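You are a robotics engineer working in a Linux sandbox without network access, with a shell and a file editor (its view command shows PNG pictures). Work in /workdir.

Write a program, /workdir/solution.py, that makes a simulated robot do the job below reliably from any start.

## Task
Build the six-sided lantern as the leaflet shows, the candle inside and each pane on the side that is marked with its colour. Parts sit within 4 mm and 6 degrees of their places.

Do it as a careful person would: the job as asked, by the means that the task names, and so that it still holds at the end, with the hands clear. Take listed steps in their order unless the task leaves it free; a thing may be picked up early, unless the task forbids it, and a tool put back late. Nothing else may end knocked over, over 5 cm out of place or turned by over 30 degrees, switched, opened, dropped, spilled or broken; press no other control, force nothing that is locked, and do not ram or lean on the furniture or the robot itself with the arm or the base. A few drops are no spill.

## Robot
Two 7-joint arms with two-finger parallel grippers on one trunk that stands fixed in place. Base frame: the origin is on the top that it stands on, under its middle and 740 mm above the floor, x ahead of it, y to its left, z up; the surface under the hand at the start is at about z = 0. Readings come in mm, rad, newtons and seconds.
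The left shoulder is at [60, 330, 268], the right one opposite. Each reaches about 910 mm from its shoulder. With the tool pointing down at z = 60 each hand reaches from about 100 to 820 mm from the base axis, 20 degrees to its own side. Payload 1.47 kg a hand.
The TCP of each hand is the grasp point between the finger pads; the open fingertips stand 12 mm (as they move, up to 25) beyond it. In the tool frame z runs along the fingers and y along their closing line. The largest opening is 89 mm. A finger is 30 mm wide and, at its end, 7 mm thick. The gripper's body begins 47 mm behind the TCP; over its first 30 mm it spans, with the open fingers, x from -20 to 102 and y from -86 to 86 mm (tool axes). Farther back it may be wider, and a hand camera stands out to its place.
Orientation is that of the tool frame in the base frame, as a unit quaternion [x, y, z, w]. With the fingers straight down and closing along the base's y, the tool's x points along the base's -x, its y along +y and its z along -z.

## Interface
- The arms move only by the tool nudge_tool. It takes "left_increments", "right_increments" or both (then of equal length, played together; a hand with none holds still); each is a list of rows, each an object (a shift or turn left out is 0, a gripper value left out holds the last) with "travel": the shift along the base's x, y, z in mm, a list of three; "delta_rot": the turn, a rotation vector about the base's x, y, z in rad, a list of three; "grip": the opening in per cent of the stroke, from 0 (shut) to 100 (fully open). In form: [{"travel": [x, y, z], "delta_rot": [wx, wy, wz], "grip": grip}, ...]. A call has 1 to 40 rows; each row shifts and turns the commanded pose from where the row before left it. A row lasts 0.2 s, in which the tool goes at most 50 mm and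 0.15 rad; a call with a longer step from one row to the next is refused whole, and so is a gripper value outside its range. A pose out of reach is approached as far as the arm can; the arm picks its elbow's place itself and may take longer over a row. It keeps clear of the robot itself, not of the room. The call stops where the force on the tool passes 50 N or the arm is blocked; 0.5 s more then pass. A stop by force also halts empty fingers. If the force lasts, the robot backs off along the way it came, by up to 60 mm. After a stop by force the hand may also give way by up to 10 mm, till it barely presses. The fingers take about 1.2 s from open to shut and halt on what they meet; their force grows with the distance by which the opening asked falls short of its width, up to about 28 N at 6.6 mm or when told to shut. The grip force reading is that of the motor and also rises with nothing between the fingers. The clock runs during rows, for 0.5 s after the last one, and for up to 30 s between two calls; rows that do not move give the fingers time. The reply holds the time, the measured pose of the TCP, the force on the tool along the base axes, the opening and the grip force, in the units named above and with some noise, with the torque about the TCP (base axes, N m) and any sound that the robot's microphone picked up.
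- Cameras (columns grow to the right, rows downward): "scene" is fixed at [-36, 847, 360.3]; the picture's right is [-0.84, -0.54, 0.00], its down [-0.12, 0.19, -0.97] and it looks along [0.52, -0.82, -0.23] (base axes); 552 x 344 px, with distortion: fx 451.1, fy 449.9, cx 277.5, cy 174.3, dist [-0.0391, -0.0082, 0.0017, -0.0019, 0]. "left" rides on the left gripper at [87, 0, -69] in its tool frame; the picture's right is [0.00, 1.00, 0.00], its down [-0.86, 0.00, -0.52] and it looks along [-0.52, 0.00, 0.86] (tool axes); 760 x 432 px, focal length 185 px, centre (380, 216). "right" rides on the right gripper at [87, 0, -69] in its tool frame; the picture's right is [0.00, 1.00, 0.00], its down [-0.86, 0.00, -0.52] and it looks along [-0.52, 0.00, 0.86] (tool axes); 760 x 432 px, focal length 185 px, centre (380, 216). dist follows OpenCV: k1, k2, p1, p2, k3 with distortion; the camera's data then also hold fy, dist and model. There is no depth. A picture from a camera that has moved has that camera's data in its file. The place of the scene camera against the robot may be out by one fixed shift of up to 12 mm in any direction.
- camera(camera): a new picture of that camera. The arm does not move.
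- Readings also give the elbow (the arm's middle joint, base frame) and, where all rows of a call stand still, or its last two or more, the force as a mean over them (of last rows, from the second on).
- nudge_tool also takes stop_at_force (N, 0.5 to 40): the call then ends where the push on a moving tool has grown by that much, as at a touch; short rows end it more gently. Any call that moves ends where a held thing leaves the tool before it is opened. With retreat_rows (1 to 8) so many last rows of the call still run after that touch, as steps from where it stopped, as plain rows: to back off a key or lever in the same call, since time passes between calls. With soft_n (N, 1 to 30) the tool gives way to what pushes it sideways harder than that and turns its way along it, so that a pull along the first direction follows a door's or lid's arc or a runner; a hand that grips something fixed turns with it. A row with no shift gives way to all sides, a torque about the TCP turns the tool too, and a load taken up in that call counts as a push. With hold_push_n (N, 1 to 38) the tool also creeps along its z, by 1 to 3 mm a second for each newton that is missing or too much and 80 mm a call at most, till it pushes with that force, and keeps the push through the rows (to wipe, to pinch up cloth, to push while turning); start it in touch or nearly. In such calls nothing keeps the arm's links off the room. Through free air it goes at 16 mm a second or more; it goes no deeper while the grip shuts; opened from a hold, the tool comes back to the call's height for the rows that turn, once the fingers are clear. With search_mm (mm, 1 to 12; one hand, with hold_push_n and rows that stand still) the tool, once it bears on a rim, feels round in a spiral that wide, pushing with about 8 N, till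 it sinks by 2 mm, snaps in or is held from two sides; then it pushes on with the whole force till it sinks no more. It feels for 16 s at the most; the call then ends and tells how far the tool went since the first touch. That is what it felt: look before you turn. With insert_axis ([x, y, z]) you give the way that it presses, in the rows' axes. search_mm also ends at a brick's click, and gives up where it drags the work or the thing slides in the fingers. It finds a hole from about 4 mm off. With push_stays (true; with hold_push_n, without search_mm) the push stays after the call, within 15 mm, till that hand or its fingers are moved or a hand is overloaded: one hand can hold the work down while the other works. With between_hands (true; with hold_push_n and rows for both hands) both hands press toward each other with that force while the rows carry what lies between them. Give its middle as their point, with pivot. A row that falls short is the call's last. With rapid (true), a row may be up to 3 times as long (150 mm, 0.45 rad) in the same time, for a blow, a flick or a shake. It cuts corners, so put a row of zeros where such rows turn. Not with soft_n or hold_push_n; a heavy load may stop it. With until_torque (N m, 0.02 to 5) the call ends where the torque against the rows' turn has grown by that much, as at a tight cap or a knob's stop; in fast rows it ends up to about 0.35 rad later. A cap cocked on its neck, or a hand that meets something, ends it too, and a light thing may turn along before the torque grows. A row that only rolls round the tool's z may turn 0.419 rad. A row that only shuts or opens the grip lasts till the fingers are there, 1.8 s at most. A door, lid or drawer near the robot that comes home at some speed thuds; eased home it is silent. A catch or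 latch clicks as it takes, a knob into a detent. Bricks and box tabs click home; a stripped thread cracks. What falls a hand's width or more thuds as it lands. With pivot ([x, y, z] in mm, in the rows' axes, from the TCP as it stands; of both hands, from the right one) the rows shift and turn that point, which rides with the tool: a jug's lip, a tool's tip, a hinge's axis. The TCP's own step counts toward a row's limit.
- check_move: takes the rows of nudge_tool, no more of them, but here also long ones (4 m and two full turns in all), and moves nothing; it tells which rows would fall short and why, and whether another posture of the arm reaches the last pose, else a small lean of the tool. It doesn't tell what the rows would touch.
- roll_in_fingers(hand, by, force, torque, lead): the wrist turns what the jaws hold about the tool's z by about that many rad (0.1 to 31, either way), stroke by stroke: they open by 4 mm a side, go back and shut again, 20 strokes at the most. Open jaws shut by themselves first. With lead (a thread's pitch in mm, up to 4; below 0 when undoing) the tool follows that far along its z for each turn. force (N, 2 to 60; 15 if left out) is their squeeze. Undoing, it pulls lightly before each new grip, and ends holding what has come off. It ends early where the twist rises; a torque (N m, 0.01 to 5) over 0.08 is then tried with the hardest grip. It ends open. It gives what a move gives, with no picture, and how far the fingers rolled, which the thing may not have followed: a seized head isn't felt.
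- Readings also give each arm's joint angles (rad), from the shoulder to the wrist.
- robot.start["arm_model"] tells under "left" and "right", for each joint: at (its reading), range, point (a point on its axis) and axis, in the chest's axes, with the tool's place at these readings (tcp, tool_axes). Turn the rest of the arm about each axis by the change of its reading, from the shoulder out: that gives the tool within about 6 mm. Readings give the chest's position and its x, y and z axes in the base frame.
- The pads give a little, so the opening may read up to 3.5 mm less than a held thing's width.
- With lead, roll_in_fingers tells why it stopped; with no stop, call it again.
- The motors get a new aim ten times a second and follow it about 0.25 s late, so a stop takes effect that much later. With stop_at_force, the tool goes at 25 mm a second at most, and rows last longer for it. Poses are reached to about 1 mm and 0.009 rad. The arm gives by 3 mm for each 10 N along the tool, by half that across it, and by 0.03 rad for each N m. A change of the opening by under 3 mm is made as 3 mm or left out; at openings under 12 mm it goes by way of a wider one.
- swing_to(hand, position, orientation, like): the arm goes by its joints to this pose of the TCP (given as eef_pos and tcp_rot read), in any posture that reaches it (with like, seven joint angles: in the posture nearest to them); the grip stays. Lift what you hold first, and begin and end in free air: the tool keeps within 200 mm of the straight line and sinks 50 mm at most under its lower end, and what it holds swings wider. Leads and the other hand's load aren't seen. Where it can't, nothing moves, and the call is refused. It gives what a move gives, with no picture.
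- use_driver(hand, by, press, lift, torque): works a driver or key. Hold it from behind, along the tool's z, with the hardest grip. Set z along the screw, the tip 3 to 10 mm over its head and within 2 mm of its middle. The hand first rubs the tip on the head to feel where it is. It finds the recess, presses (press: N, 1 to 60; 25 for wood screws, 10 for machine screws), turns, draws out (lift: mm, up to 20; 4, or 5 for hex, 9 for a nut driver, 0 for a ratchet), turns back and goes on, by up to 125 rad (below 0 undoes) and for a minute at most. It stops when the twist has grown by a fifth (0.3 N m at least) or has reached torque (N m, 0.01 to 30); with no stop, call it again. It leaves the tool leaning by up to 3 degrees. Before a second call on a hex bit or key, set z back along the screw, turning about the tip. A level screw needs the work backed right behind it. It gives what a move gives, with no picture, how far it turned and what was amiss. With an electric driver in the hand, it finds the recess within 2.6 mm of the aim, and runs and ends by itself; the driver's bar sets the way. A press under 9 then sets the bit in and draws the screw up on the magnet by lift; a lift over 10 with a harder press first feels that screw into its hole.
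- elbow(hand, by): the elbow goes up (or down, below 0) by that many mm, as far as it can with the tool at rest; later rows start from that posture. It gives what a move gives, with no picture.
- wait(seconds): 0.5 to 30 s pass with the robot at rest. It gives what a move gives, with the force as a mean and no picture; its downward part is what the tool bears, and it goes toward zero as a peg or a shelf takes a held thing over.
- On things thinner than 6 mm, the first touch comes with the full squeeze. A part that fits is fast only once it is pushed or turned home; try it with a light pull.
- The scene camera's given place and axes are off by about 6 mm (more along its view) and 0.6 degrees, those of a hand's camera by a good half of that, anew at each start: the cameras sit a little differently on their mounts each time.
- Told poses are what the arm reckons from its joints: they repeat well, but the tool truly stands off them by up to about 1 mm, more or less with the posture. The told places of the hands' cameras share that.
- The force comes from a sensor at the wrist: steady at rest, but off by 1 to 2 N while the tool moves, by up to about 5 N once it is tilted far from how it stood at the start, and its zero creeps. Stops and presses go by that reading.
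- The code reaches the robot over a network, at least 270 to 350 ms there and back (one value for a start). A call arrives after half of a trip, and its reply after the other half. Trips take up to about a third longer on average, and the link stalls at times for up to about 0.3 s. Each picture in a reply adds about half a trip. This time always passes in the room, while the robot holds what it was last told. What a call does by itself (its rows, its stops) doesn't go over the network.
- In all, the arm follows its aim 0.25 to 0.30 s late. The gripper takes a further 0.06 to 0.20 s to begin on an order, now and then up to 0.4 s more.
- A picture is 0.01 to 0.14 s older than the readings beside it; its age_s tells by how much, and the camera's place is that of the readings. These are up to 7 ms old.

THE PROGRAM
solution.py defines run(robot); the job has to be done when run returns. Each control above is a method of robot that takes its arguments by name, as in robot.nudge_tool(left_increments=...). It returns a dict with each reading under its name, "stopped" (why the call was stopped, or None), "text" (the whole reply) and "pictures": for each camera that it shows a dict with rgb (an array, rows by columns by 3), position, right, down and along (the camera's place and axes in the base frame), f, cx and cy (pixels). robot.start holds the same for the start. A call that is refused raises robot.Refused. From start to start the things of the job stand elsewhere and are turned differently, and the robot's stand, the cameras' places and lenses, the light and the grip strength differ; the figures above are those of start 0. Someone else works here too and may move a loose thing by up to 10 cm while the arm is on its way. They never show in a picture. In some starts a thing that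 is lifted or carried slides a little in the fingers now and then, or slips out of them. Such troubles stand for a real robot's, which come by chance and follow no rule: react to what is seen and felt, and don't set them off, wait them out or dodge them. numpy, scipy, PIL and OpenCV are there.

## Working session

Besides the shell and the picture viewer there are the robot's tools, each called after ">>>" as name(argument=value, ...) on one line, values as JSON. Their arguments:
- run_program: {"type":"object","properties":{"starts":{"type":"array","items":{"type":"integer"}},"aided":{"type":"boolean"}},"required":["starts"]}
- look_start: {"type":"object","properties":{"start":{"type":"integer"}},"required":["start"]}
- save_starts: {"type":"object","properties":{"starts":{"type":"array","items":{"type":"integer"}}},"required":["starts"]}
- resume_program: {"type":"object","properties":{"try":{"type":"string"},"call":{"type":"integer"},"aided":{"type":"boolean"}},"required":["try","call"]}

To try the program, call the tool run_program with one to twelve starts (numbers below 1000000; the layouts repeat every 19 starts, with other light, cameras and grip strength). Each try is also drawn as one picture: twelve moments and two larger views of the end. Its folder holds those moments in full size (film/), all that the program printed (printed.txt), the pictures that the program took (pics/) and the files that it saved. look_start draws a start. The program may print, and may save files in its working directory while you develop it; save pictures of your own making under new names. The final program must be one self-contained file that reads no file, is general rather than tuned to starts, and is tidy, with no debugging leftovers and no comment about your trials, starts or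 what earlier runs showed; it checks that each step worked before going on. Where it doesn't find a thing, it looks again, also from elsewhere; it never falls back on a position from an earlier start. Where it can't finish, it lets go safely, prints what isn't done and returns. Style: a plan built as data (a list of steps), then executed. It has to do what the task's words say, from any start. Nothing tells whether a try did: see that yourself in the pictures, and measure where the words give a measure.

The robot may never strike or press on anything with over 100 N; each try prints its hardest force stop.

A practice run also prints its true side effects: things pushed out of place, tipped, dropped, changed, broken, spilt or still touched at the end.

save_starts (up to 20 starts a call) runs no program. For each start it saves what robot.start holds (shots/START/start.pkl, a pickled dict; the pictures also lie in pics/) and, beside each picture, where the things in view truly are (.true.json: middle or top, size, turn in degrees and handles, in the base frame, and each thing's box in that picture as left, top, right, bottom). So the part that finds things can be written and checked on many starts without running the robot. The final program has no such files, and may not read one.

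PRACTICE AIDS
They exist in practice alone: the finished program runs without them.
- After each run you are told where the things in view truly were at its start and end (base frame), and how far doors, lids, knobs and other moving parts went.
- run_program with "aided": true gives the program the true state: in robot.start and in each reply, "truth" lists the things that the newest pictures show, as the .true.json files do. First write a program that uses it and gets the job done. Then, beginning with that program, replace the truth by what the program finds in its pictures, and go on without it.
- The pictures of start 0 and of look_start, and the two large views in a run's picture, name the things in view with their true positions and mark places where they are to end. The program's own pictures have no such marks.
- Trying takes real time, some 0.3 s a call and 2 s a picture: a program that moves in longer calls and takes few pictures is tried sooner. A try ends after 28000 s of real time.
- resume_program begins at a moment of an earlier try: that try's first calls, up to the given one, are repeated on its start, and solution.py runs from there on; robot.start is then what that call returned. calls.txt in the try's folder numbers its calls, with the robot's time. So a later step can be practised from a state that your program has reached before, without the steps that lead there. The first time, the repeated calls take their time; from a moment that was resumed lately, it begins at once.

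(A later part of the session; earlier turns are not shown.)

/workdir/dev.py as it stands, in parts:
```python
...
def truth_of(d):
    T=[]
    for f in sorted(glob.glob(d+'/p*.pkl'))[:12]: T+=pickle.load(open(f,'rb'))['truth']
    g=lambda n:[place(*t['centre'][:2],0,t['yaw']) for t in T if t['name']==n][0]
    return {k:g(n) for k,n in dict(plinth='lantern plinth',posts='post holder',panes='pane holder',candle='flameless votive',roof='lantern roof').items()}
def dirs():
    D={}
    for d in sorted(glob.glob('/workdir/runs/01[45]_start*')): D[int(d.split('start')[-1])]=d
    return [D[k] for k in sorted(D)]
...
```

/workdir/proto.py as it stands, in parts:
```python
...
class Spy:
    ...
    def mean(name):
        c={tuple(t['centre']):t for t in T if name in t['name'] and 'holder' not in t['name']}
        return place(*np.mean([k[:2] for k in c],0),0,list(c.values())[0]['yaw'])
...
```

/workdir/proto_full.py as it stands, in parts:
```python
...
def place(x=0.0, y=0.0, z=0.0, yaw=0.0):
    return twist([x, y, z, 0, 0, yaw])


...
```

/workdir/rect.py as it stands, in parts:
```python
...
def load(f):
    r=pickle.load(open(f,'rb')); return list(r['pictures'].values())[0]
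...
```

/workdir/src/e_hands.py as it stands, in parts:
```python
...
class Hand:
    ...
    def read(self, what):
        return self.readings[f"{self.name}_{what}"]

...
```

```bash
cd /workdir && cat src/c_vision.py src/e_hands.py
```

```text
# ---------------------------------------------------------------- seeing

CAMERA_IN_TOOL = frame(Rotation.from_euler("y", -31.1, degrees=True).as_matrix() @ place(yaw=90)[:3, :3], [87, 0, -69])
Fit = namedtuple("Fit", "at share count spread")


class View:
    """A picture of a hand camera. The mount is that camera's offset from its told place."""

    def __init__(self, picture, mount, opening):
        self.rgb = np.asarray(picture["rgb"], np.float32)
        self.focal = picture["f"]
        self.centre = np.array([picture["cx"], picture["cy"]]) - 0.5
        axes = Rotation.from_matrix(np.column_stack([picture[k] for k in ("right", "down", "along")])).as_matrix()
        self.told = frame(axes, picture["position"])
        self.tool = self.told @ inverse(CAMERA_IN_TOOL)
        self.mount = mount
        self.gripper = Shape().add(gripper_shape(opening), self.tool)

    @property
    def camera(self):
        return self.told @ self.mount

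    def pixels(self, points):
        seen = apply(inverse(self.camera), points)
        return self.focal * seen[..., :2] / np.maximum(seen[..., 2:], 1.0) + self.centre

    def sample(self, pixels, image=None):
        pixels = pixels.astype(np.float32)
        return cv2.remap(self.rgb if image is None else image, pixels[..., 0], pixels[..., 1], cv2.INTER_LINEAR)

    def inside(self, pixels, border=4):
        return ((pixels > border) & (pixels < np.array(self.rgb.shape[1::-1]) - 1 - border)).all(-1)

    def hidden(self, points, shape, margin):
        """Which points lie behind the shape's solids, grown by the margin."""
        eye = self.camera[:3, 3]
        out = np.zeros(len(points), bool)
        for _, faces in shape.solids:
            start = points @ faces[:, :3].T + faces[:, 3] - margin
            end = faces[:, :3] @ eye + faces[:, 3] - margin
            crossing = start / np.where(start == end, 1e-9, start - end)
            enter = np.where((start > 0) & (end <= 0), crossing, 0).max(1)
            leave = np.where((start <= 0) & (end > 0), crossing, 1).min(1)
            out |= (enter < leave) & ~((start > 0) & (end > 0)).any(1)
        return out

    def shows(self, points, own, others):
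        free = self.inside(self.pixels(points)) & ~self.hidden(points, self.gripper, 1.0)
        return free & ~self.hidden(points, own, -0.4) & ~self.hidden(points, others, 1.5)


class Probe:
    """The contrast across each visible edge point of a shape in one view, and how those points move with it."""
    STEP = 0.25

    def __init__(self, view, shape, at, others, reach):
        points, directions = shape.outline(apply(inverse(at), view.camera[:3, 3]))
        shown = view.shows(apply(at, points), Shape().add(shape, at), others)
        points, directions = points[shown], directions[shown]
        to_camera = inverse(view.camera) @ at
        seen, along = apply(to_camera, points), directions @ to_camera[:3, :3].T
        plane = np.cross(seen, along)
        plane /= np.linalg.norm(plane[:, :2], axis=1, keepdims=True) + 1e-9
        slope = plane * view.focal / seen[:, 2:]
        own = slope @ to_camera[:3, :3]
        self.by_place = np.hstack([own, np.radians(np.cross(points, own))])
        self.by_mount = -np.hstack([slope, np.radians(np.cross(seen, slope))])
        self.offsets = np.arange(-reach - 1.5, reach + 1.6, self.STEP)
        self.contrast = np.zeros((len(points), len(self.offsets)))
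        if len(points):
            rays = view.pixels(apply(at, points))[:, None] + self.offsets[:, None] * plane[:, None, :2]
            change = gaussian_filter1d(view.sample(rays), 0.5 / self.STEP, axis=1, order=1) / self.STEP
            self.contrast = np.linalg.norm(change, axis=2)

    def support(self, steps):
        """How well the edges would lie on contrast after each of these small steps of the shape."""
        peaks = self.contrast - gaussian_filter1d(self.contrast, 2.0 / self.STEP, axis=1, mode="nearest")
        peaks = np.maximum(peaks, 0)
        peaks = gaussian_filter1d(peaks / (peaks + 4), 0.6 / self.STEP, axis=1)
        index = np.rint((steps @ self.by_place.T - self.offsets[0]) / self.STEP).astype(int)
        return peaks[np.arange(len(peaks)), np.clip(index, 0, len(self.offsets) - 1)].sum(1)

    def nearest(self, reach):
        """The offset in pixels of the picture's edge from each point, and whether there is such an edge."""
        before, here, after = self.contrast[:, :-2], self.contrast[:, 1:-1], self.contrast[:, 2:]
        offsets = self.offsets[1:-1]
        merit = np.sqrt(here) * np.exp(-0.5 * (offsets / reach) ** 2) * ((here > before) & (here >= after) & (here > 5))
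        pick = np.arange(len(merit)), merit.argmax(1)
        bend = np.minimum(before[pick] - 2 * here[pick] + after[pick], -1e-6)
        offset = offsets[pick[1]] + self.STEP * np.clip((before[pick] - after[pick]) / (2 * bend), -1, 1)
        return offset, merit[pick] > 0


ON_TABLE = np.array([20, 20, 0, 0, 0, 20.0])


def snap(views, shape, at, others, span):
    """The place with the best edge support on a grid that reaches that far along and about each own axis."""
    axes = [np.linspace(-s, s, 13) if s else [0.0] for s in span]
    steps = np.stack(np.meshgrid(*axes), -1).reshape(-1, 6)
    support = sum(Probe(view, shape, at, others, 16).support(steps) for view in views)
    return at @ twist(steps[np.argmax(support)])


def fit(views, shape, at, others, freedom=ON_TABLE, mount_freedom=np.zeros(6), reaches=(2.5, 1.5, 1.0, 1.0)):
    """Moves the shape, and the camera's mount if that is given freedom, till its edges lie on those in the views."""
    freedom = np.r_[freedom, mount_freedom]
    free = freedom > 0
    prior, total = np.diag(1 / freedom[free] ** 2), np.zeros(free.sum())
    for reach in reaches:
        probes = [Probe(view, shape, at, others, 2 * reach) for view in views]
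        offset, found = np.hstack([probe.nearest(reach) for probe in probes])
        slopes = np.vstack([np.hstack([probe.by_place, probe.by_mount]) for probe in probes])[:, free]
        step = np.zeros(12)
        for _ in range(6):
            miss = offset - slopes @ step[free]
            weight = found / (1 + (miss / (0.4 * reach)) ** 2)
            information = (slopes.T * weight) @ slopes + prior
            step[free] = np.linalg.solve(information, (slopes.T * weight) @ offset - prior @ total)
        total += step[free]
        at = at @ twist(step[:6])
        for view in views:
            view.mount = view.mount @ twist(step[6:])
    spread = np.zeros(12)
    spread[free] = np.sqrt(np.diag(np.linalg.inv(information)))
    return Fit(at, (found * (abs(miss) < 0.8)).sum() / max(1, len(miss)), len(miss), spread[:6])


# ---------------------------------------------------------------- moving

TOOL_DOWN = np.diag([-1.0, 1.0, -1.0, 1.0])
STROKE = 89.0
TRAVEL_HEIGHT = 280.0
ELBOW_ROOM = 130.0          # what stands beside the robot is unknown, so the elbows stay this close or as they began


class Trouble(Exception):
    """A step did not go as planned."""


def tool_at(spot, heading, z=None):
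    """The tool pointing down at this spot, its camera looking along the heading."""
    return place(spot[0], spot[1], spot[2] if z is None else z, heading) @ TOOL_DOWN


def heading_of(tool):
    _, _, z, w = Rotation.from_matrix((tool @ TOOL_DOWN)[:3, :3]).as_quat()
    return np.degrees(2 * np.arctan2(z, w))


def raised(at, by):
    return place(z=by) @ at


def at_height(at, z):
    return raised(at, z - at[2, 3])


def blend(a, b, share):
    turn = Rotation.from_matrix(b[:3, :3] @ a[:3, :3].T).as_rotvec()
    return frame(Rotation.from_rotvec(turn * share).as_matrix() @ a[:3, :3], a[:3, 3] + (b[:3, 3] - a[:3, 3]) * share)


def straight(a, b, step=40.0, turn=7.0):
    change = untwist(inverse(a) @ b)
    count = int(max(1, np.ceil(np.linalg.norm(change[:3]) / step), np.ceil(np.linalg.norm(change[3:]) / turn)))
    return [blend(a, b, (k + 1) / count) for k in range(count)]


def rows_along(start, path):
    return [{"travel": (b[:3, 3] - a[:3, 3]).tolist(),
             "delta_rot": Rotation.from_matrix(b[:3, :3] @ a[:3, :3].T).as_rotvec().tolist()}
            for a, b in zip([start] + path, path)]


class Arm:
    """The links of one arm. Like the robot, it follows a path with the least turning of its joints."""

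    def __init__(self, model, chest):
        self.zero, self.limits = np.array(model["at"]), np.array(model["range"])
        self.points = np.add(model["point"], chest)
        self.axes = model["axis"] / np.linalg.norm(model["axis"], axis=1, keepdims=True)
        self.tool = frame(Rotation.from_matrix(np.transpose(model["tool_axes"])).as_matrix(), np.add(model["tcp"], chest))

    def links(self, joints):
        """The tool's place, and a point on each joint's axis with that axis."""
        moved, points, axes = np.eye(4), [], []
        for point, axis, change in zip(self.points, self.axes, joints - self.zero):
            points.append(apply(moved, point))
            axes.append(moved[:3, :3] @ axis)
            turn = cv2.Rodrigues(axis * change)[0]
            moved = moved @ frame(turn, point - turn @ point)
        return moved @ self.tool, np.array(points), np.array(axes)

    def solve(self, joints, goal):
        """The posture near this one that reaches the goal, or None."""
        for _ in range(30):
            tool, points, axes = self.links(joints)
            miss = np.r_[(goal[:3, 3] - tool[:3, 3]) / 1000, cv2.Rodrigues(goal[:3, :3] @ tool[:3, :3].T)[0].ravel()]
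            if np.linalg.norm(miss) < 0.001:
                free = (joints > self.limits[:, 0] + 0.05) & (joints < self.limits[:, 1] - 0.05)
                return joints if free.all() and joints[3] > 0.7 else None
            step = np.linalg.pinv(np.vstack([np.cross(axes, tool[:3, 3] - points).T / 1000, axes.T])) @ miss
            joints = joints + step / max(1, abs(step).max() / 0.2)
        return None

    def sticks_out(self, joints):
        """How far the elbow's housing stands out sideways past the shoulder."""
        _, points, axes = self.links(joints)
        outward, hub = np.sign(points[0, 1]), points[3] - 115 * axes[3]
        rim = outward * hub[1] + 45 * np.hypot(axes[3, 0], axes[3, 2])
        return max(rim, outward * points[2, 1] + 60) - abs(points[0, 1])

    def follows(self, joints, path, room):
        """Whether the arm gets along the path from this posture with that much room for its elbow."""
        for goal in path:
            joints = self.solve(joints, goal)
            if joints is None or self.sticks_out(joints) > room:
                return False
        return True


class Hand:
    """One arm with its gripper and camera. Its places are those that its camera reckons with."""

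    def __init__(self, robot, name, readings):
        self.robot, self.name, self.readings = robot, name, readings
        self.side = 1 if name == "left" else -1
        self.arm = Arm(robot.start["arm_model"][name], robot.start["chest position"])
        self.shoulder = self.arm.points[0, :2]
        self.mount = np.eye(4)
        self.offset = np.zeros(3)
        self.elbow_room = max(ELBOW_ROOM, self.arm.sticks_out(np.array(self.read("joint angles"))))

    def read(self, what):
        return self.readings[f"{self.name}_{what}"]

    @property
    def at(self):
        return frame(Rotation.from_quat(self.read("tcp_rot")).as_matrix(), self.offset + self.read("eef_pos"))

    def polar(self, at):
        x, y = at[:2, 3] - self.shoulder
        return np.hypot(x, y), np.degrees(np.arctan2(y, x))

    def wrist(self, at):
        """The wrist's turn from the middle of its range, where the camera looks back at the shoulder."""
        return wrap(heading_of(at) - self.polar(at)[1] - 180)

    def arc(self, a, b, step=40.0, turn=7.5):
        """A path round the shoulder on which the wrist does not pass its stop."""
        ends = np.array([[*self.polar(at), at[2, 3], self.wrist(at)] for at in (a, b)])
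        leans = [inverse(tool_at(at[:3, 3], heading_of(at))) @ at for at in (a, b)]
        radius, azimuth, z, wrist = ends[1] - ends[0]
        length = np.linalg.norm([radius, np.radians(azimuth) * ends[:, 0].max(), z])
        angle = np.hypot(azimuth + wrist, np.linalg.norm(untwist(inverse(leans[0]) @ leans[1])[3:]))
        count = int(max(1, np.ceil(length / step), np.ceil(angle / turn)))
        path = []
        for share in (np.arange(count) + 1) / count:
            radius, azimuth, z, wrist = ends[0] + (ends[1] - ends[0]) * share
            spot = np.r_[self.shoulder + radius * place(yaw=azimuth)[:2, 0], z]
            path.append(tool_at(spot, azimuth + wrist + 180) @ blend(*leans, share))
        return path

    def route(self, a, b, **pace):
        """The path between two places: up if need be, across at a safe height, and down."""
        over_a, over_b = (at_height(at, max(at[2, 3], TRAVEL_HEIGHT)) for at in (a, b))
        return straight(a, over_a, **pace) + self.arc(over_a, over_b, **pace) + straight(over_b, b, **pace)

    def posture(self, path):
        """Joint angles at the path's beginning from which the arm can follow it with its elbow tucked in, or None."""
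        azimuth, wrist = np.radians([self.polar(path[0])[1], self.wrist(path[0])])
        for swivel in (0, 0.4, -0.4, 0.8, -0.8, 1.2, -1.2, 1.6, -1.6):
            seed = np.array([-self.side * azimuth + swivel, 0, -swivel, 1.9, 0, 1.25, self.side * wrist])
            joints = self.arm.solve(seed, path[0])
            if joints is not None and self.arm.follows(joints, path, self.elbow_room):
                return joints
        return None

    def swing(self, goal, joints):
        """Brings the empty hand up, and over to a high place in that posture."""
        if self.at[2, 3] < TRAVEL_HEIGHT - 10:
            self.glide(at_height(self.at, TRAVEL_HEIGHT), step=40)
        try:
            reply = self.robot.swing_to(hand=self.name, position=goal[:3, 3].tolist(), like=joints.tolist(),
                                        orientation=Rotation.from_matrix(goal[:3, :3]).as_quat().tolist())
        except self.robot.Refused as refusal:
            raise Trouble(f"the {self.name} arm cannot swing there ({refusal})")
        self.readings.update(reply)
        if reply["stopped"]:
            raise Trouble(f"the {self.name} arm did not get there ({reply['stopped']})")

    def send(self, rows, opening=None, **options):
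        """Plays the rows, and returns why they were stopped, if they were."""
        if opening is not None:
            rows = [dict(row, grip=float(np.clip(100 * opening / STROKE, 0, 100))) for row in rows]
        for first in range(0, len(rows), 40):
            reply = self.robot.nudge_tool(**{f"{self.name}_increments": rows[first:first + 40]}, **options)
            self.readings.update(reply)
            if reply["stopped"]:
                return reply["stopped"]
        return None

    def follow(self, path, opening=None):
        stopped = self.send(rows_along(self.at, path) + [{"travel": [0, 0, 0]}] * 2, opening)
        miss = untwist(inverse(path[-1]) @ self.at)
        if stopped or np.linalg.norm(miss[:3]) > 8 or np.linalg.norm(miss[3:]) > 4:
            raise Trouble(f"the {self.name} arm did not get there ({stopped or 'out of reach'})")

    def travel(self, goal, opening=None):
        self.follow(self.route(self.at, goal), opening)

    def glide(self, goal, opening=None, step=25.0):
        self.follow(straight(self.at, goal, step), opening)

    def settle(self, goal, within=0.3):
        """Comes to the goal as closely as the joints allow."""
        for attempt in range(5):
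            miss = untwist(inverse(self.at) @ goal)
            if np.linalg.norm(miss[:2]) < within + 0.04 * attempt and abs(miss[2]) < 1 and abs(miss[3:]).max() < 0.35:
                return
            self.glide(goal, step=12)

    def shift(self, by, step, opening=None, **options):
        """A straight move from the commanded place, which leaves a sideways press as it is."""
        count = int(max(1, np.ceil(np.linalg.norm(by) / step)))
        return self.send([{"travel": (np.array(by, float) / count).tolist()}] * count, opening, **options)

    def grip(self, opening):
        self.send([{}], opening)
        return self.read("opening")

    def can_follow(self, path):
        reply = self.robot.check_move(**{f"{self.name}_increments": rows_along(self.at, path)})
        return not reply.get("would fall short")

    def look(self):
        view = View(self.robot.camera(camera=self.name)["pictures"][self.name], self.mount, self.read("opening"))
        self.offset = view.tool[:3, 3] - self.read("eef_pos")
        return view
```

```bash
cd /workdir && cat proto.py dev.py layouts.py t6.py
```

```text
import pickle
LOG=[]
import builtins
def print(*a,**k):
    with open('log.txt','a') as f: builtins.print(*a,**k,file=f)
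    s=' '.join(map(str,a))
    if any(w in s for w in('TROUBLE','MOVED','SOUND','LEANT','SLID','stopped','elbows')): builtins.print(s[:260])
class Spy:
    def __init__(s,robot): s.r=robot; s.start=robot.start; s.Refused=robot.Refused; s.n=0; s.last=robot.start; s.tag=''
    def __getattr__(s,name):
        def call(**kw):
            r=getattr(s.r,name)(**kw); s.n+=1
            if name=='camera':
                h=kw['camera']; p=dict(r['pictures'][h])
                pickle.dump(dict(p=p,hand=h,read={k:v for k,v in s.last.items() if k not in('pictures','text','truth')},truth=r.get('truth'),tag=s.tag,mount=s.H[h].mount),open(f'p{s.n:03d}.pkl','wb'))
                s.truth=r.get('truth')
            elif name=='check_move': 
                if r.get('would fall short'): print('   check',r['text'][:250])
            else:
                s.last=r
                if r['stopped'] and 'as was asked' not in r['stopped']: print(f'   [{s.n}] stopped',r['stopped'][:90])
                if 'sound' in r['text'] or 'heard' in r['text']: print('   SOUND',[l for l in r['text'].split('\n') if 'sound' in l or 'heard' in l])
                if 'leant' in r['text']: print('   LEANT',s.n)
                LOG.append(r['left_elbow']+r['right_elbow'])
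            return r
        return call
def ps(at): return '%.2f %.2f %.2f yaw %.2f'%(*at[:3,3],yaw_of(at))
def run(robot):
    np.set_printoptions(precision=2,suppress=True,linewidth=200)
    robot=Spy(robot); rd=dict(robot.start)
    H={n:Hand(robot,n,rd) for n in('left','right')}; L,R=H['left'],H['right']; robot.H=H; L.elbow_room=400
    PARK={'left':tool_at([420,450,330],200),'right':tool_at([460,-260,330],190)}
    T=list(robot.start['truth']); W={}
    def park(h):
        if 'plinth' in W: PARK['right']=tool_at([440,min(-260,W['plinth'][1,3]-350),330],185)
        if gap(h.at,PARK[h.name])>10: h.swing(PARK[h.name],h.posture([PARK[h.name]]))
    for h,g in((R,PARK['right']),(L,tool_at([450,180,330],180)),(L,PARK['left']),(R,tool_at([450,-50,330],180))):
        h.swing(g,h.posture([g])); robot.tag='survey'; h.look(); T+=robot.truth
    def true(name):
        t=[t for t in T if t['name']==name][-1]; return place(*t['centre'][:2],0,t['yaw'])
    def mean(name):
        c={tuple(t['centre']):t for t in T if name in t['name'] and 'holder' not in t['name']}
        return place(*np.mean([k[:2] for k in c],0),0,list(c.values())[0]['yaw'])
    W=dict(plinth=true('lantern plinth'),posts=mean('post'),panes=mean('pane'),candle=true('flameless votive'),roof=true('lantern roof'))
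    inside=dict(plinth=[],posts=[(POST,s) for s in POST_SLOTS],panes=[(GL,s) for s in PANE_SLOTS],candle=[],roof=[])
    base=dict(plinth=PLINTH,posts=POST_HOLDER,panes=PANE_HOLDER,candle=CANDLE,roof=ROOF)
    def shape(n):
        s=Shape().add(base[n],np.eye(4))
        for a,b in inside[n]: s.add(a,b)
        return s
    def others(n,held=None):
        s=Shape()
        for k in W:
            if k!=n: s.add(shape(k),W[k])
        if held: s.add(*held)
        return s
    def see(h,n,tag,held=None):
        robot.tag=tag; v=h.look(); o=others(n,held and (held[0],v.tool@held[1])); s=shape(n)
        name=dict(plinth='lantern plinth',candle='flameless votive',roof='lantern roof',posts='post holder',panes='pane holder')[n]
        for t in robot.truth:
            if t['name']==name and np.hypot(*(W[n][:2,3]-t['centre'][:2]))>5: print('MOVED',name,t['centre']); W[n]=place(*t['centre'][:2],0,t['yaw'])
        fr=np.array([20,20,0,0,0,20.*(n!='candle')])
        f=fit([v],s,snap([v],s,W[n],o,fr*.25),o,fr); W[n]=f.at
        tag!='pick_hi' and print(f'  [{robot.n}] {tag} {n} {ps(f.at)} share {f.share:.2f} of {f.count}'); return v
    for h,o in((R,L),(L,R)):
        park(o); vs=[]
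        for i,(w,z) in enumerate(((100,260),(100,170),(0,170),(-100,170))):
            hd=h.polar(W['plinth'])[1]+180+w*(-h.side)
            g=tool_at(W['plinth'][:3,3]+30*place(yaw=hd)[:3,0],hd,z)
            if i==0: h.swing(at_height(g,280),h.posture([at_height(g,280)]))
            else: h.follow(h.arc(h.at,g))
            robot.tag='calib'; vs.append(h.look())
        f=fit(vs,PLINTH,W['plinth'],others('plinth'),mount_freedom=np.array([3,3,3,.6,.6,.6]),reaches=(6,4,2.5,1.5,1,1))
        h.mount=vs[0].mount; W['plinth']=f.at; print('calib',h.name,untwist(h.mount),ps(f.at),f.share)
    def choose(src,dst,turns,depth,order):
        for h in order:
            park(H['left' if h is R else 'right'])
            for tilt in ((0,) if h.polar(src)[0]>225 else (-10,-20) if h.polar(src)[0]>170 else (-20,-30)):
                c=[]
                for t in turns:
                    g=tool_at([0,0,depth],t)@twist([0,0,0,0,tilt,0])
                    for d in dst:
                        a,b=src@g,d@g
                        if tilt and abs(h.wrist(a))>50: continue
                        c.append((max(abs(h.wrist(a)),abs(h.wrist(b))),g,d,a,b))
                c.sort(key=lambda x:x[0])
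                for cost,g,d,a,b in c[:3]:
                    if cost>135: break
                    ua=at_height(a,TRAVEL_HEIGHT); path=[ua]+straight(ua,a,40)+[ua]+h.route(ua,b,step=60,turn=20)
                    q=h.posture(path)
                    if q is None: print('   no posture',round(cost)); continue
                    try: h.swing(ua,q)
                    except Trouble as e: print('   ',e); continue
                    if h.can_follow(path):
                        print(' chose',h.name,round(heading_of(g)),'tilt',tilt,'r',round(h.polar(src)[0]),round(h.wrist(a)),round(h.wrist(b)),'dq',abs(q-h.read('joint angles')).max().round(2)); return h,g,d
        raise Trouble('no way')
    def carry(n,*a):
        for attempt in range(3):
            old=dict(W),list(inside[n])
            try: return carry1(n,*a)
            except Trouble as e:
                if 'left the tool' not in str(e) and 'dropped' not in str(e): raise
                h=cur[0]; print('TROUBLE slip',n,robot.n,robot.tag,h.at[:3,3]); robot.wait(seconds=1); robot.tag='slipped'; h.grip(60); h.glide(raised(h.at,max(5,280-h.at[2,3]))); h.look()
                key=dict(candle='votive',roof='roof',posts='post',panes='pane')[n]; src=old[0][n]@a[1]
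                c=[t for t in robot.truth if t['name'].endswith(key)]
                t=min(c,key=lambda t:np.hypot(*(src[:2,3]-t['centre'][:2]))-1000*(t['tilt']>8)); print('TROUBLE now',t,'from',src[:3,3])
                if t['tilt']>8 or (n in('posts','panes') and np.hypot(*(src[:2,3]-t['centre'][:2]))>6): raise
                W[n]=old[0][n]; inside[n]=old[1]
    cur=[None]
    def carry1(n,part,local,dsts,turns,depth,opening,mouth,order):
        h,g,d=choose(W[n]@local,[W['plinth']@d for d in dsts],turns,depth,order); d=inverse(W['plinth'])@d; cur[0]=h
        h.glide(at_height(W[n]@local@g,max(200,(local@g)[2,3]+70)),opening); see(h,n,'pick_hi')
        h.glide(raised(W[n]@local@g,48 if n!='candle' else 55)); see(h,n,'pick_mid')
        h.glide(W[n]@local@g,step=12); h.settle(W[n]@local@g)
        w=h.grip(0); robot.tag='gripped'; v=h.look(); held=inverse(v.tool)@W[n]@local
        print('  grip',w,h.read('gripper_force'),h.read('ft_force'),untwist(held@g))
        held=inverse(g); held[:3,3]+=(inverse(v.tool)@W[n]@local@g)[:3,3]*[1,0,1]
        if n in('candle','roof'): del W[n]
        else: inside[n]=[x for x in inside[n] if x[1] is not local]
        st=h.shift([0,0,25],5)
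        if st: raise Trouble(st)
        goal=lambda:W['plinth']@d@inverse(held)
        def slide():
            key=dict(candle='votive',roof='roof',posts='post',panes='pane')[n]
            t=min((t for t in robot.truth if t['name'].endswith(key)),key=lambda t:np.linalg.norm(h.at[:3,3]-t['centre']-[0,0,30]),default=None)
            if t is None: print('   NOT SEEN'); return
            c=apply(inverse(h.at@held),t['centre']); dz=t['size'][2]/2-c[2]
            print('   true in hand',c,'tilt',t['tilt'],'dyaw',round(wrap(t['yaw']-yaw_of(h.at@held),180),1),'slide',round(dz,1),'op',h.read('opening'))
            if np.linalg.norm(c[:2])>15 or dz>40: raise Trouble('dropped %s'%t)
            if abs(dz)>2 or t['tilt']>2 or np.linalg.norm(c[:2])>4: print('SLID',robot.n,n,c,t['tilt'],round(dz,1))
            if abs(dz)>1.5: held[:]=held@place(z=-dz)
        if n=='roof':
            h.travel(at_height(goal(),265)@place(0,120,0)); see(h,'plinth','aside',(part,held)); slide(); h.glide(raised(goal(),mouth+10))
            robot.tag='place_roof'; h.look(); slide()
        else:
            h.travel(at_height(goal(),TRAVEL_HEIGHT)); see(h,'plinth','place_hi',(part,held)); slide()
            h.glide(raised(goal(),mouth+12)); see(h,'plinth','place_mid',(part,held)); slide()
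        for dx,dy in((0,0),(0,1),(0,-1),(1,0),(-1,0)):
            h.settle(raised(goal(),mouth+3)@place(dx,dy)); print('  aim miss',untwist(inverse(h.at)@goal()),end='')
            st=h.shift([0,0,-12],1.5,stop_at_force=4)
            if not st: st=h.shift([0,0,-(mouth-9+3)],1.5 if mouth<20 else 4,stop_at_force=4)
            short=h.at[2,3]-goal()[2,3]
            print('  short',round(short,2),'F',h.read('ft_force'),h.read('moment'),'miss',untwist(inverse(h.at)@goal()))
            if short<3: break
            robot.tag='stuck'; h.look()
            h.shift([0,0,mouth+3-short],5)
        else: raise Trouble('stuck')
        h.grip(opening); h.shift([0,0,50],10); inside['plinth'].append((GL if part is PANE else part,d))
        h.glide(raised(h.at,15)); see(h,'plinth','after')
    try:
        near=lambda at:sorted(H.values(),key=lambda h:h.polar(at)[0])
        print('CANDLE'); 
        ca=W['candle']; ob=np.vstack([apply(W['posts'],[s[:3,3] for s in POST_SLOTS]),apply(W['panes'],[s[:3,3] for s in PANE_SLOTS]),[[60,330,0],[60,-330,0],[0,0,0],[max(ca[0,3]+70,490),ca[1,3],0]]])[:,:2]
        def clear(t):
            p=apply(ca@tool_at([0,0,0],t),[(0,75,0),(0,-75,0),(95,0,0),(-20,0,0),(50,0,0),(0,40,0),(0,-40,0)])[:,:2]; return np.linalg.norm(p[:,None]-ob,axis=2).min()
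        ts=sorted(range(0,360,15),key=lambda t:-clear(t)); ts=[t for t in ts if clear(t)>min(55,clear(ts[0])-5)]
        carry('candle',CANDLE,np.eye(4),[place(0,0,RECESS_FLOOR,a) for a in range(0,360,45)],ts,42,62,DECK-RECESS_FLOOR,near(ca))
        for k in sorted(range(6),key=lambda k:L.polar(W['posts']@POST_SLOTS[k])[0]):
            print('POST',k); carry('posts',POST,POST_SLOTS[k],[s for s in SOCKETS if not any(p is POST and gap(s,d)<5 for p,d in inside['plinth'])],[-90,-60,-120,0,90,120,60,180],POST_LENGTH-17,36,TENON,[L,R])
        slots=dict(orange=[0,5],green=[1,2],blue=[3,4])
        for k in (2,1,0,5,4,3):
            c=SIDE_COLOURS[k]; print('PANE',k,c)
            carry('panes',PANE,PANE_SLOTS[slots[c].pop(0)],[SIDES[k],SIDES[k]@place(yaw=180)],[0,180],PANE_HEIGHT-18,22,POST_TOP-DECK,[R,L])
        print('ROOF'); carry('roof',ROOF,np.eye(4),[place(0,0,POST_TOP-ROOF_SKIRT,a) for a in range(0,360,60)],[t for t in range(0,360,15) if 60<abs(wrap(t+yaw_of(W['roof'])))<100],95,45,ROOF_SKIRT,[L,R])
        park(L); park(R)
    except Trouble as e:
        print('TROUBLE',robot.n,robot.tag,e); builtins.print(robot.last['text'],file=open('last.txt','w')); robot.wait(seconds=2); robot.tag='trouble'
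        for h in (L,R): h.look(); print(robot.truth)
GL=Shape().solid(block([-25.5,25.5],[-2,2],[0,16]),block([-25.5,25.5],[-5,5],[108]))
import pickle,glob,sys,os,json
for f in sorted(glob.glob('/workdir/src/[a-y]_*.py')): exec(compile(open(f).read(),f,'exec'))
np.set_printoptions(precision=2,suppress=True,linewidth=200)
def pose_str(at): return '%.2f %.2f %.2f yaw %.2f lean %.2f'%(*at[:3,3],yaw_of(at),lean_of(at))
def draw(view,items,others=None,k=2,grip=False):
    m=cv2.resize(view.rgb[...,::-1].astype(np.uint8),None,fx=k,fy=k,interpolation=cv2.INTER_CUBIC)
    for shape,at in items:
        p,_=shape.outline(apply(inverse(at),view.camera[:3,3])); p=apply(at,p)
        ok=view.shows(p,Shape().add(shape,at),others or Shape())
        for q in view.pixels(p[ok]): cv2.circle(m,tuple(np.rint(((q+.5)*k-.5)*4).astype(int).tolist()),2,(255,255,0),-1,cv2.LINE_AA,2)
    if grip:
        for c,_ in view.gripper.solids[2:]:
            cv2.polylines(m,[cv2.convexHull(np.rint(view.pixels(c)*k).astype(np.int32))],True,(0,0,255))
    return m
def crop(view,m,pts,k,size=(500,400)):
    q=view.pixels(np.atleast_2d(pts)).mean(0)*k
    return cv2.getRectSubPix(m,size,(float(round(q[0]))+.5,float(round(q[1]))+.5))
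def tile(ims,n,name='/workdir/v.png'):
    ims=list(ims)
    while len(ims)%n: ims.append(ims[0]*0)
    cv2.imwrite(name,np.vstack([np.hstack(ims[i:i+n]) for i in range(0,len(ims),n)]))
def LV(run,n,mount=None):
    r=pickle.load(open(glob.glob(f'/workdir/runs/{run:03d}_*/p{n:03d}.pkl')[0],'rb'))
    v=View(r['p'],r.get('mount',np.eye(4)) if mount is None else twist(mount),r['read'][r['hand']+'_opening']); v.rec=r; return v
def ortho(v,at,hw,hh,s):
    j,i=np.meshgrid(np.arange(-hw,hw,s),np.arange(hh,-hh,-s))
    q=v.pixels(apply(at,np.stack([j,i,0*j],-1))).astype(np.float32)
    return cv2.remap(v.rgb[...,::-1].astype(np.uint8),q[...,0],q[...,1],cv2.INTER_CUBIC)
def LP(path,mount=None):
    r=pickle.load(open(path,'rb'))
    v=View(r['p'],r.get('mount',np.eye(4)) if mount is None else twist(mount),r['read'][r['hand']+'_opening']); v.rec=r; v.path=path; return v
def LS(run,s,n): return LP(f'/workdir/runs/{run:03d}_start{s}/p{n:03d}.pkl')
def tags(run,s):
    return [(int(f[-7:-4]),pickle.load(open(f,'rb'))['tag']) for f in sorted(glob.glob(f'/workdir/runs/{run:03d}_start{s}/p*.pkl'))]
def truth_of(d):
    T=[]
    for f in sorted(glob.glob(d+'/p*.pkl'))[:12]: T+=pickle.load(open(f,'rb'))['truth']
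    g=lambda n:[place(*t['centre'][:2],0,t['yaw']) for t in T if t['name']==n][0]
    return {k:g(n) for k,n in dict(plinth='lantern plinth',posts='post holder',panes='pane holder',candle='flameless votive',roof='lantern roof').items()}
def dirs():
    D={}
    for d in sorted(glob.glob('/workdir/runs/01[45]_start*')): D[int(d.split('start')[-1])]=d
    return [D[k] for k in sorted(D)]
def surveys(d): return [LP(f) for f in sorted(glob.glob(d+'/p*.pkl'))[:4]]
import json,pickle,numpy as np,cv2
def things(s):
    out=[]
    for c in ['scene','left','right']:
        for t in json.load(open(f'shots/{s}/pics/000_{c}.true.json'))['things']:
            if not any(o['name']==t['name'] and o['centre']==t['centre'] for o in out): out.append(t)
    return out
if __name__=='__main__':
    tiles=[]
    for s in range(19):
        st=pickle.load(open(f'shots/{s}/start.pkl','rb'))
        print('==',s,st['left_eef_pos'],st['right_eef_pos'],st['left_tcp_rot'],st['right_tcp_rot'],st['chest position'],st['pictures']['scene']['position'],st['pictures']['scene']['rgb'].shape,st['pictures']['left']['rgb'].shape,st['pictures']['left']['f'])
        im=np.full((400,560,3),255,np.uint8)
        P=lambda x,y:(int(280-y*.5),int(390-x*.5))
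        seen=set()
        T=things(s)
        for t in T:
            if t['name'] not in seen: print('  ',t['name'],t['centre'],t['size'],t['yaw'],t['tilt'],t['foot_top_z'],sum(u['name']==t['name'] for u in T),{k:v for k,v in t.items() if k not in 'name centre size yaw tilt foot_top_z box'})
            seen.add(t['name'])
            a=np.radians(t['yaw']);R=np.array([[np.cos(a),-np.sin(a)],[np.sin(a),np.cos(a)]])
            pts=[P(*(np.array(t['centre'][:2])+R@np.array([i*t['size'][0]/2,j*t['size'][1]/2]))) for i,j in[(1,1),(1,-1),(-1,-1),(-1,1)]]
            col={'blue':(255,0,0),'gree':(0,160,0),'oran':(0,128,255)}.get(t['name'][:4],(0,0,0))
            cv2.polylines(im,[np.array(pts)],True,col,1)
            if t['name'] in('lantern plinth','lantern roof','flameless votive'):cv2.putText(im,t['name'].split()[1],P(t['centre'][0],t['centre'][1]+40),0,.4,(0,0,200))
        for y in(330,-330):cv2.circle(im,P(60,y),8,(0,0,0))
        cv2.putText(im,str(s),(5,25),0,.8,(0,0,0));cv2.rectangle(im,(0,0),(559,399),(0,0,0))
        tiles.append(im)
    tiles.append(tiles[0]*0)
    cv2.imwrite('layouts.png',np.vstack([np.hstack(tiles[i:i+4]) for i in range(0,20,4)]))
exec(open('dev.py').read())
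import collections
S=collections.defaultdict(list); ims=[]
for d in dirs():
    W=truth_of(d); V=surveys(d)
    sh=dict(plinth=PLINTH,candle=CANDLE,roof=ROOF,posts=Shape().add(POST_HOLDER,np.eye(4)),panes=Shape().add(PANE_HOLDER,np.eye(4)))
    for s in POST_SLOTS: sh['posts'].add(POST,s)
    for s in PANE_SLOTS: sh['panes'].add(PANE,s)
    allS=Shape()
    for k in W: allS.add(sh[k],W[k])
    for v in V:
        g=block(range(100,520,20),range(-300,460,20),[0]); ok=v.shows(g,Shape(),Shape())
        tb=np.median(v.sample(v.pixels(g[ok])[None])[0],0); S['_table'].append(tb)
        def add(name,p):
            ok=v.shows(p,allS,Shape())
            if ok.any():
                c=np.log((v.sample(v.pixels(p[ok])[None])[0]+4)/(tb+4)); S[name].append(np.median(np.c_[c[:,0]-c[:,1],c[:,1]-c[:,2],c[:,1]],0))
        for k in W:
            by=collections.defaultdict(list)
            for c,p,w in sh[k].patches:
                if c!='glass' and not(k=='posts' and c=='brass'): by[k+' '+c].append(apply(W[k],p))
            for c in by: add(c,np.vstack(by[c]))
        eye=v.camera[:3,3]
        for s in POST_SLOTS:
            p=apply(W['posts']@s,block([0],[0],[45,70,95])); u=(eye-p)*[1,1,0]; add('post brass',p+9.3*u/np.linalg.norm(u,axis=1)[:,None])
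        for s,c in zip(PANE_SLOTS,'oggbbo'):
            y=np.sign(apply(inverse(W['panes']@s),eye)[1])
            if abs(apply(inverse(W['panes']@s),eye)[1])>60: add('glass '+c,apply(W['panes']@s,block([-15,15],[2.2*y],[60,90])))
    if len(ims)<8: ims+=[draw(V[2],[],k=1),draw(V[0],[],k=1)]
for k in sorted(S):
    a=np.array(S[k]); print('%-14s'%k,len(a),*[np.percentile(a[:,i],[2,15,50,85,98]) for i in range(3)])
tile(ims,2)
```

```bash
cd /workdir && python - <<'E'
import re
s=open('dev.py').read()
old=s[s.index('def truth_of(d):'):s.index('def dirs():')]
new='''def truth_of(d):
    T=[]
    for f in sorted(glob.glob(d+'/p*.pkl'))[:12]: T+=pickle.load(open(f,'rb'))['truth']
    def g(n):
        c=[place(*t['centre'][:2],0,t['yaw']) for t in T if t['name']==n]
        if c: return c[0]
        key=n.split()[0]
        c={tuple(t['centre']):t for t in T if t['name'].endswith(key)}
        return place(*np.mean([k[:2] for k in c],0),0,list(c.values())[0]['yaw'])
    return {k:g(n) for k,n in dict(plinth='lantern plinth',posts='post holder',panes='pane holder',candle='flameless votive',roof='lantern roof').items()}
'''
open('dev.py','w').write(s.replace(old,new))
E
python t6.py
```

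```text
_table         64 [141.73 159.58 172.44 190.6  202.6 ] [135.05 146.32 159.22 175.57 188.78] [119.7  129.76 142.03 153.44 167.68]
candle cream   58 [-0.09 -0.05 -0.01  0.01  0.02] [-0.01  0.03  0.05  0.08  0.08] [0.1  0.23 0.32 0.37 0.4 ]
glass b        116 [-0.24 -0.17 -0.08 -0.02  0.02] [-0.86 -0.72 -0.52 -0.16 -0.03] [-1.45 -1.27 -1.04 -0.59 -0.3 ]
glass g        113 [-0.46 -0.33 -0.21 -0.06  0.1 ] [0.06 0.2  0.31 0.48 0.6 ] [-1.08 -0.98 -0.83 -0.67 -0.48]
glass o        114 [0.11 0.26 0.47 0.72 0.83] [0.05 0.16 0.38 1.21 1.72] [-1.16 -1.05 -0.86 -0.55 -0.26]
panes table    64 [-0.04 -0.02 -0.01  0.01  0.01] [-0.02 -0.01  0.01  0.01  0.03] [-0.61 -0.32 -0.16 -0.07 -0.02]
panes wood     64 [0.09 0.14 0.21 0.24 0.27] [0.08 0.09 0.17 0.2  0.23] [-0.98 -0.76 -0.64 -0.47 -0.39]
plinth blue    64 [-0.43 -0.3  -0.17 -0.05  0.09] [-0.58 -0.52 -0.42 -0.28  0.01] [-0.31 -0.22 -0.13 -0.03  0.04]
plinth green   64 [-0.57 -0.49 -0.34 -0.16  0.16] [0.2  0.28 0.32 0.37 0.49] [-0.4  -0.03  0.09  0.17  0.21]
plinth orange  64 [0.11 0.17 0.23 0.28 0.32] [0.19 0.36 0.43 0.53 0.68] [-0.36 -0.03  0.07  0.13  0.16]
plinth table   64 [-0.04 -0.02 -0.    0.    0.01] [-0.02 -0.01  0.    0.01  0.02] [-0.17 -0.07 -0.    0.04  0.07]
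plinth warm    64 [0.16 0.18 0.2  0.23 0.24] [0.41 0.46 0.49 0.5  0.52] [-0.54 -0.42 -0.19 -0.07  0.01]
post brass     357 [0.19 0.27 0.32 0.41 0.53] [0.41 0.84 1.08 1.39 1.86] [-1.56 -1.11 -0.82 -0.61 -0.49]
posts table    64 [-0.04 -0.02 -0.01  0.    0.  ] [-0.02 -0.01 -0.    0.01  0.01] [-0.3  -0.18 -0.1  -0.04  0.04]
posts wood     64 [0.18 0.19 0.2  0.23 0.25] [0.12 0.14 0.16 0.18 0.24] [-0.9  -0.72 -0.63 -0.57 -0.5 ]
roof brass     62 [0.15 0.19 0.23 0.26 0.27] [0.6  0.79 0.89 0.99 1.09] [-0.74 -0.68 -0.56 -0.29 -0.15]
roof table     64 [-0.04 -0.02 -0.01  0.    0.01] [-0.03 -0.01 -0.    0.01  0.02] [-0.48 -0.38 -0.18 -0.07  0.02]
```

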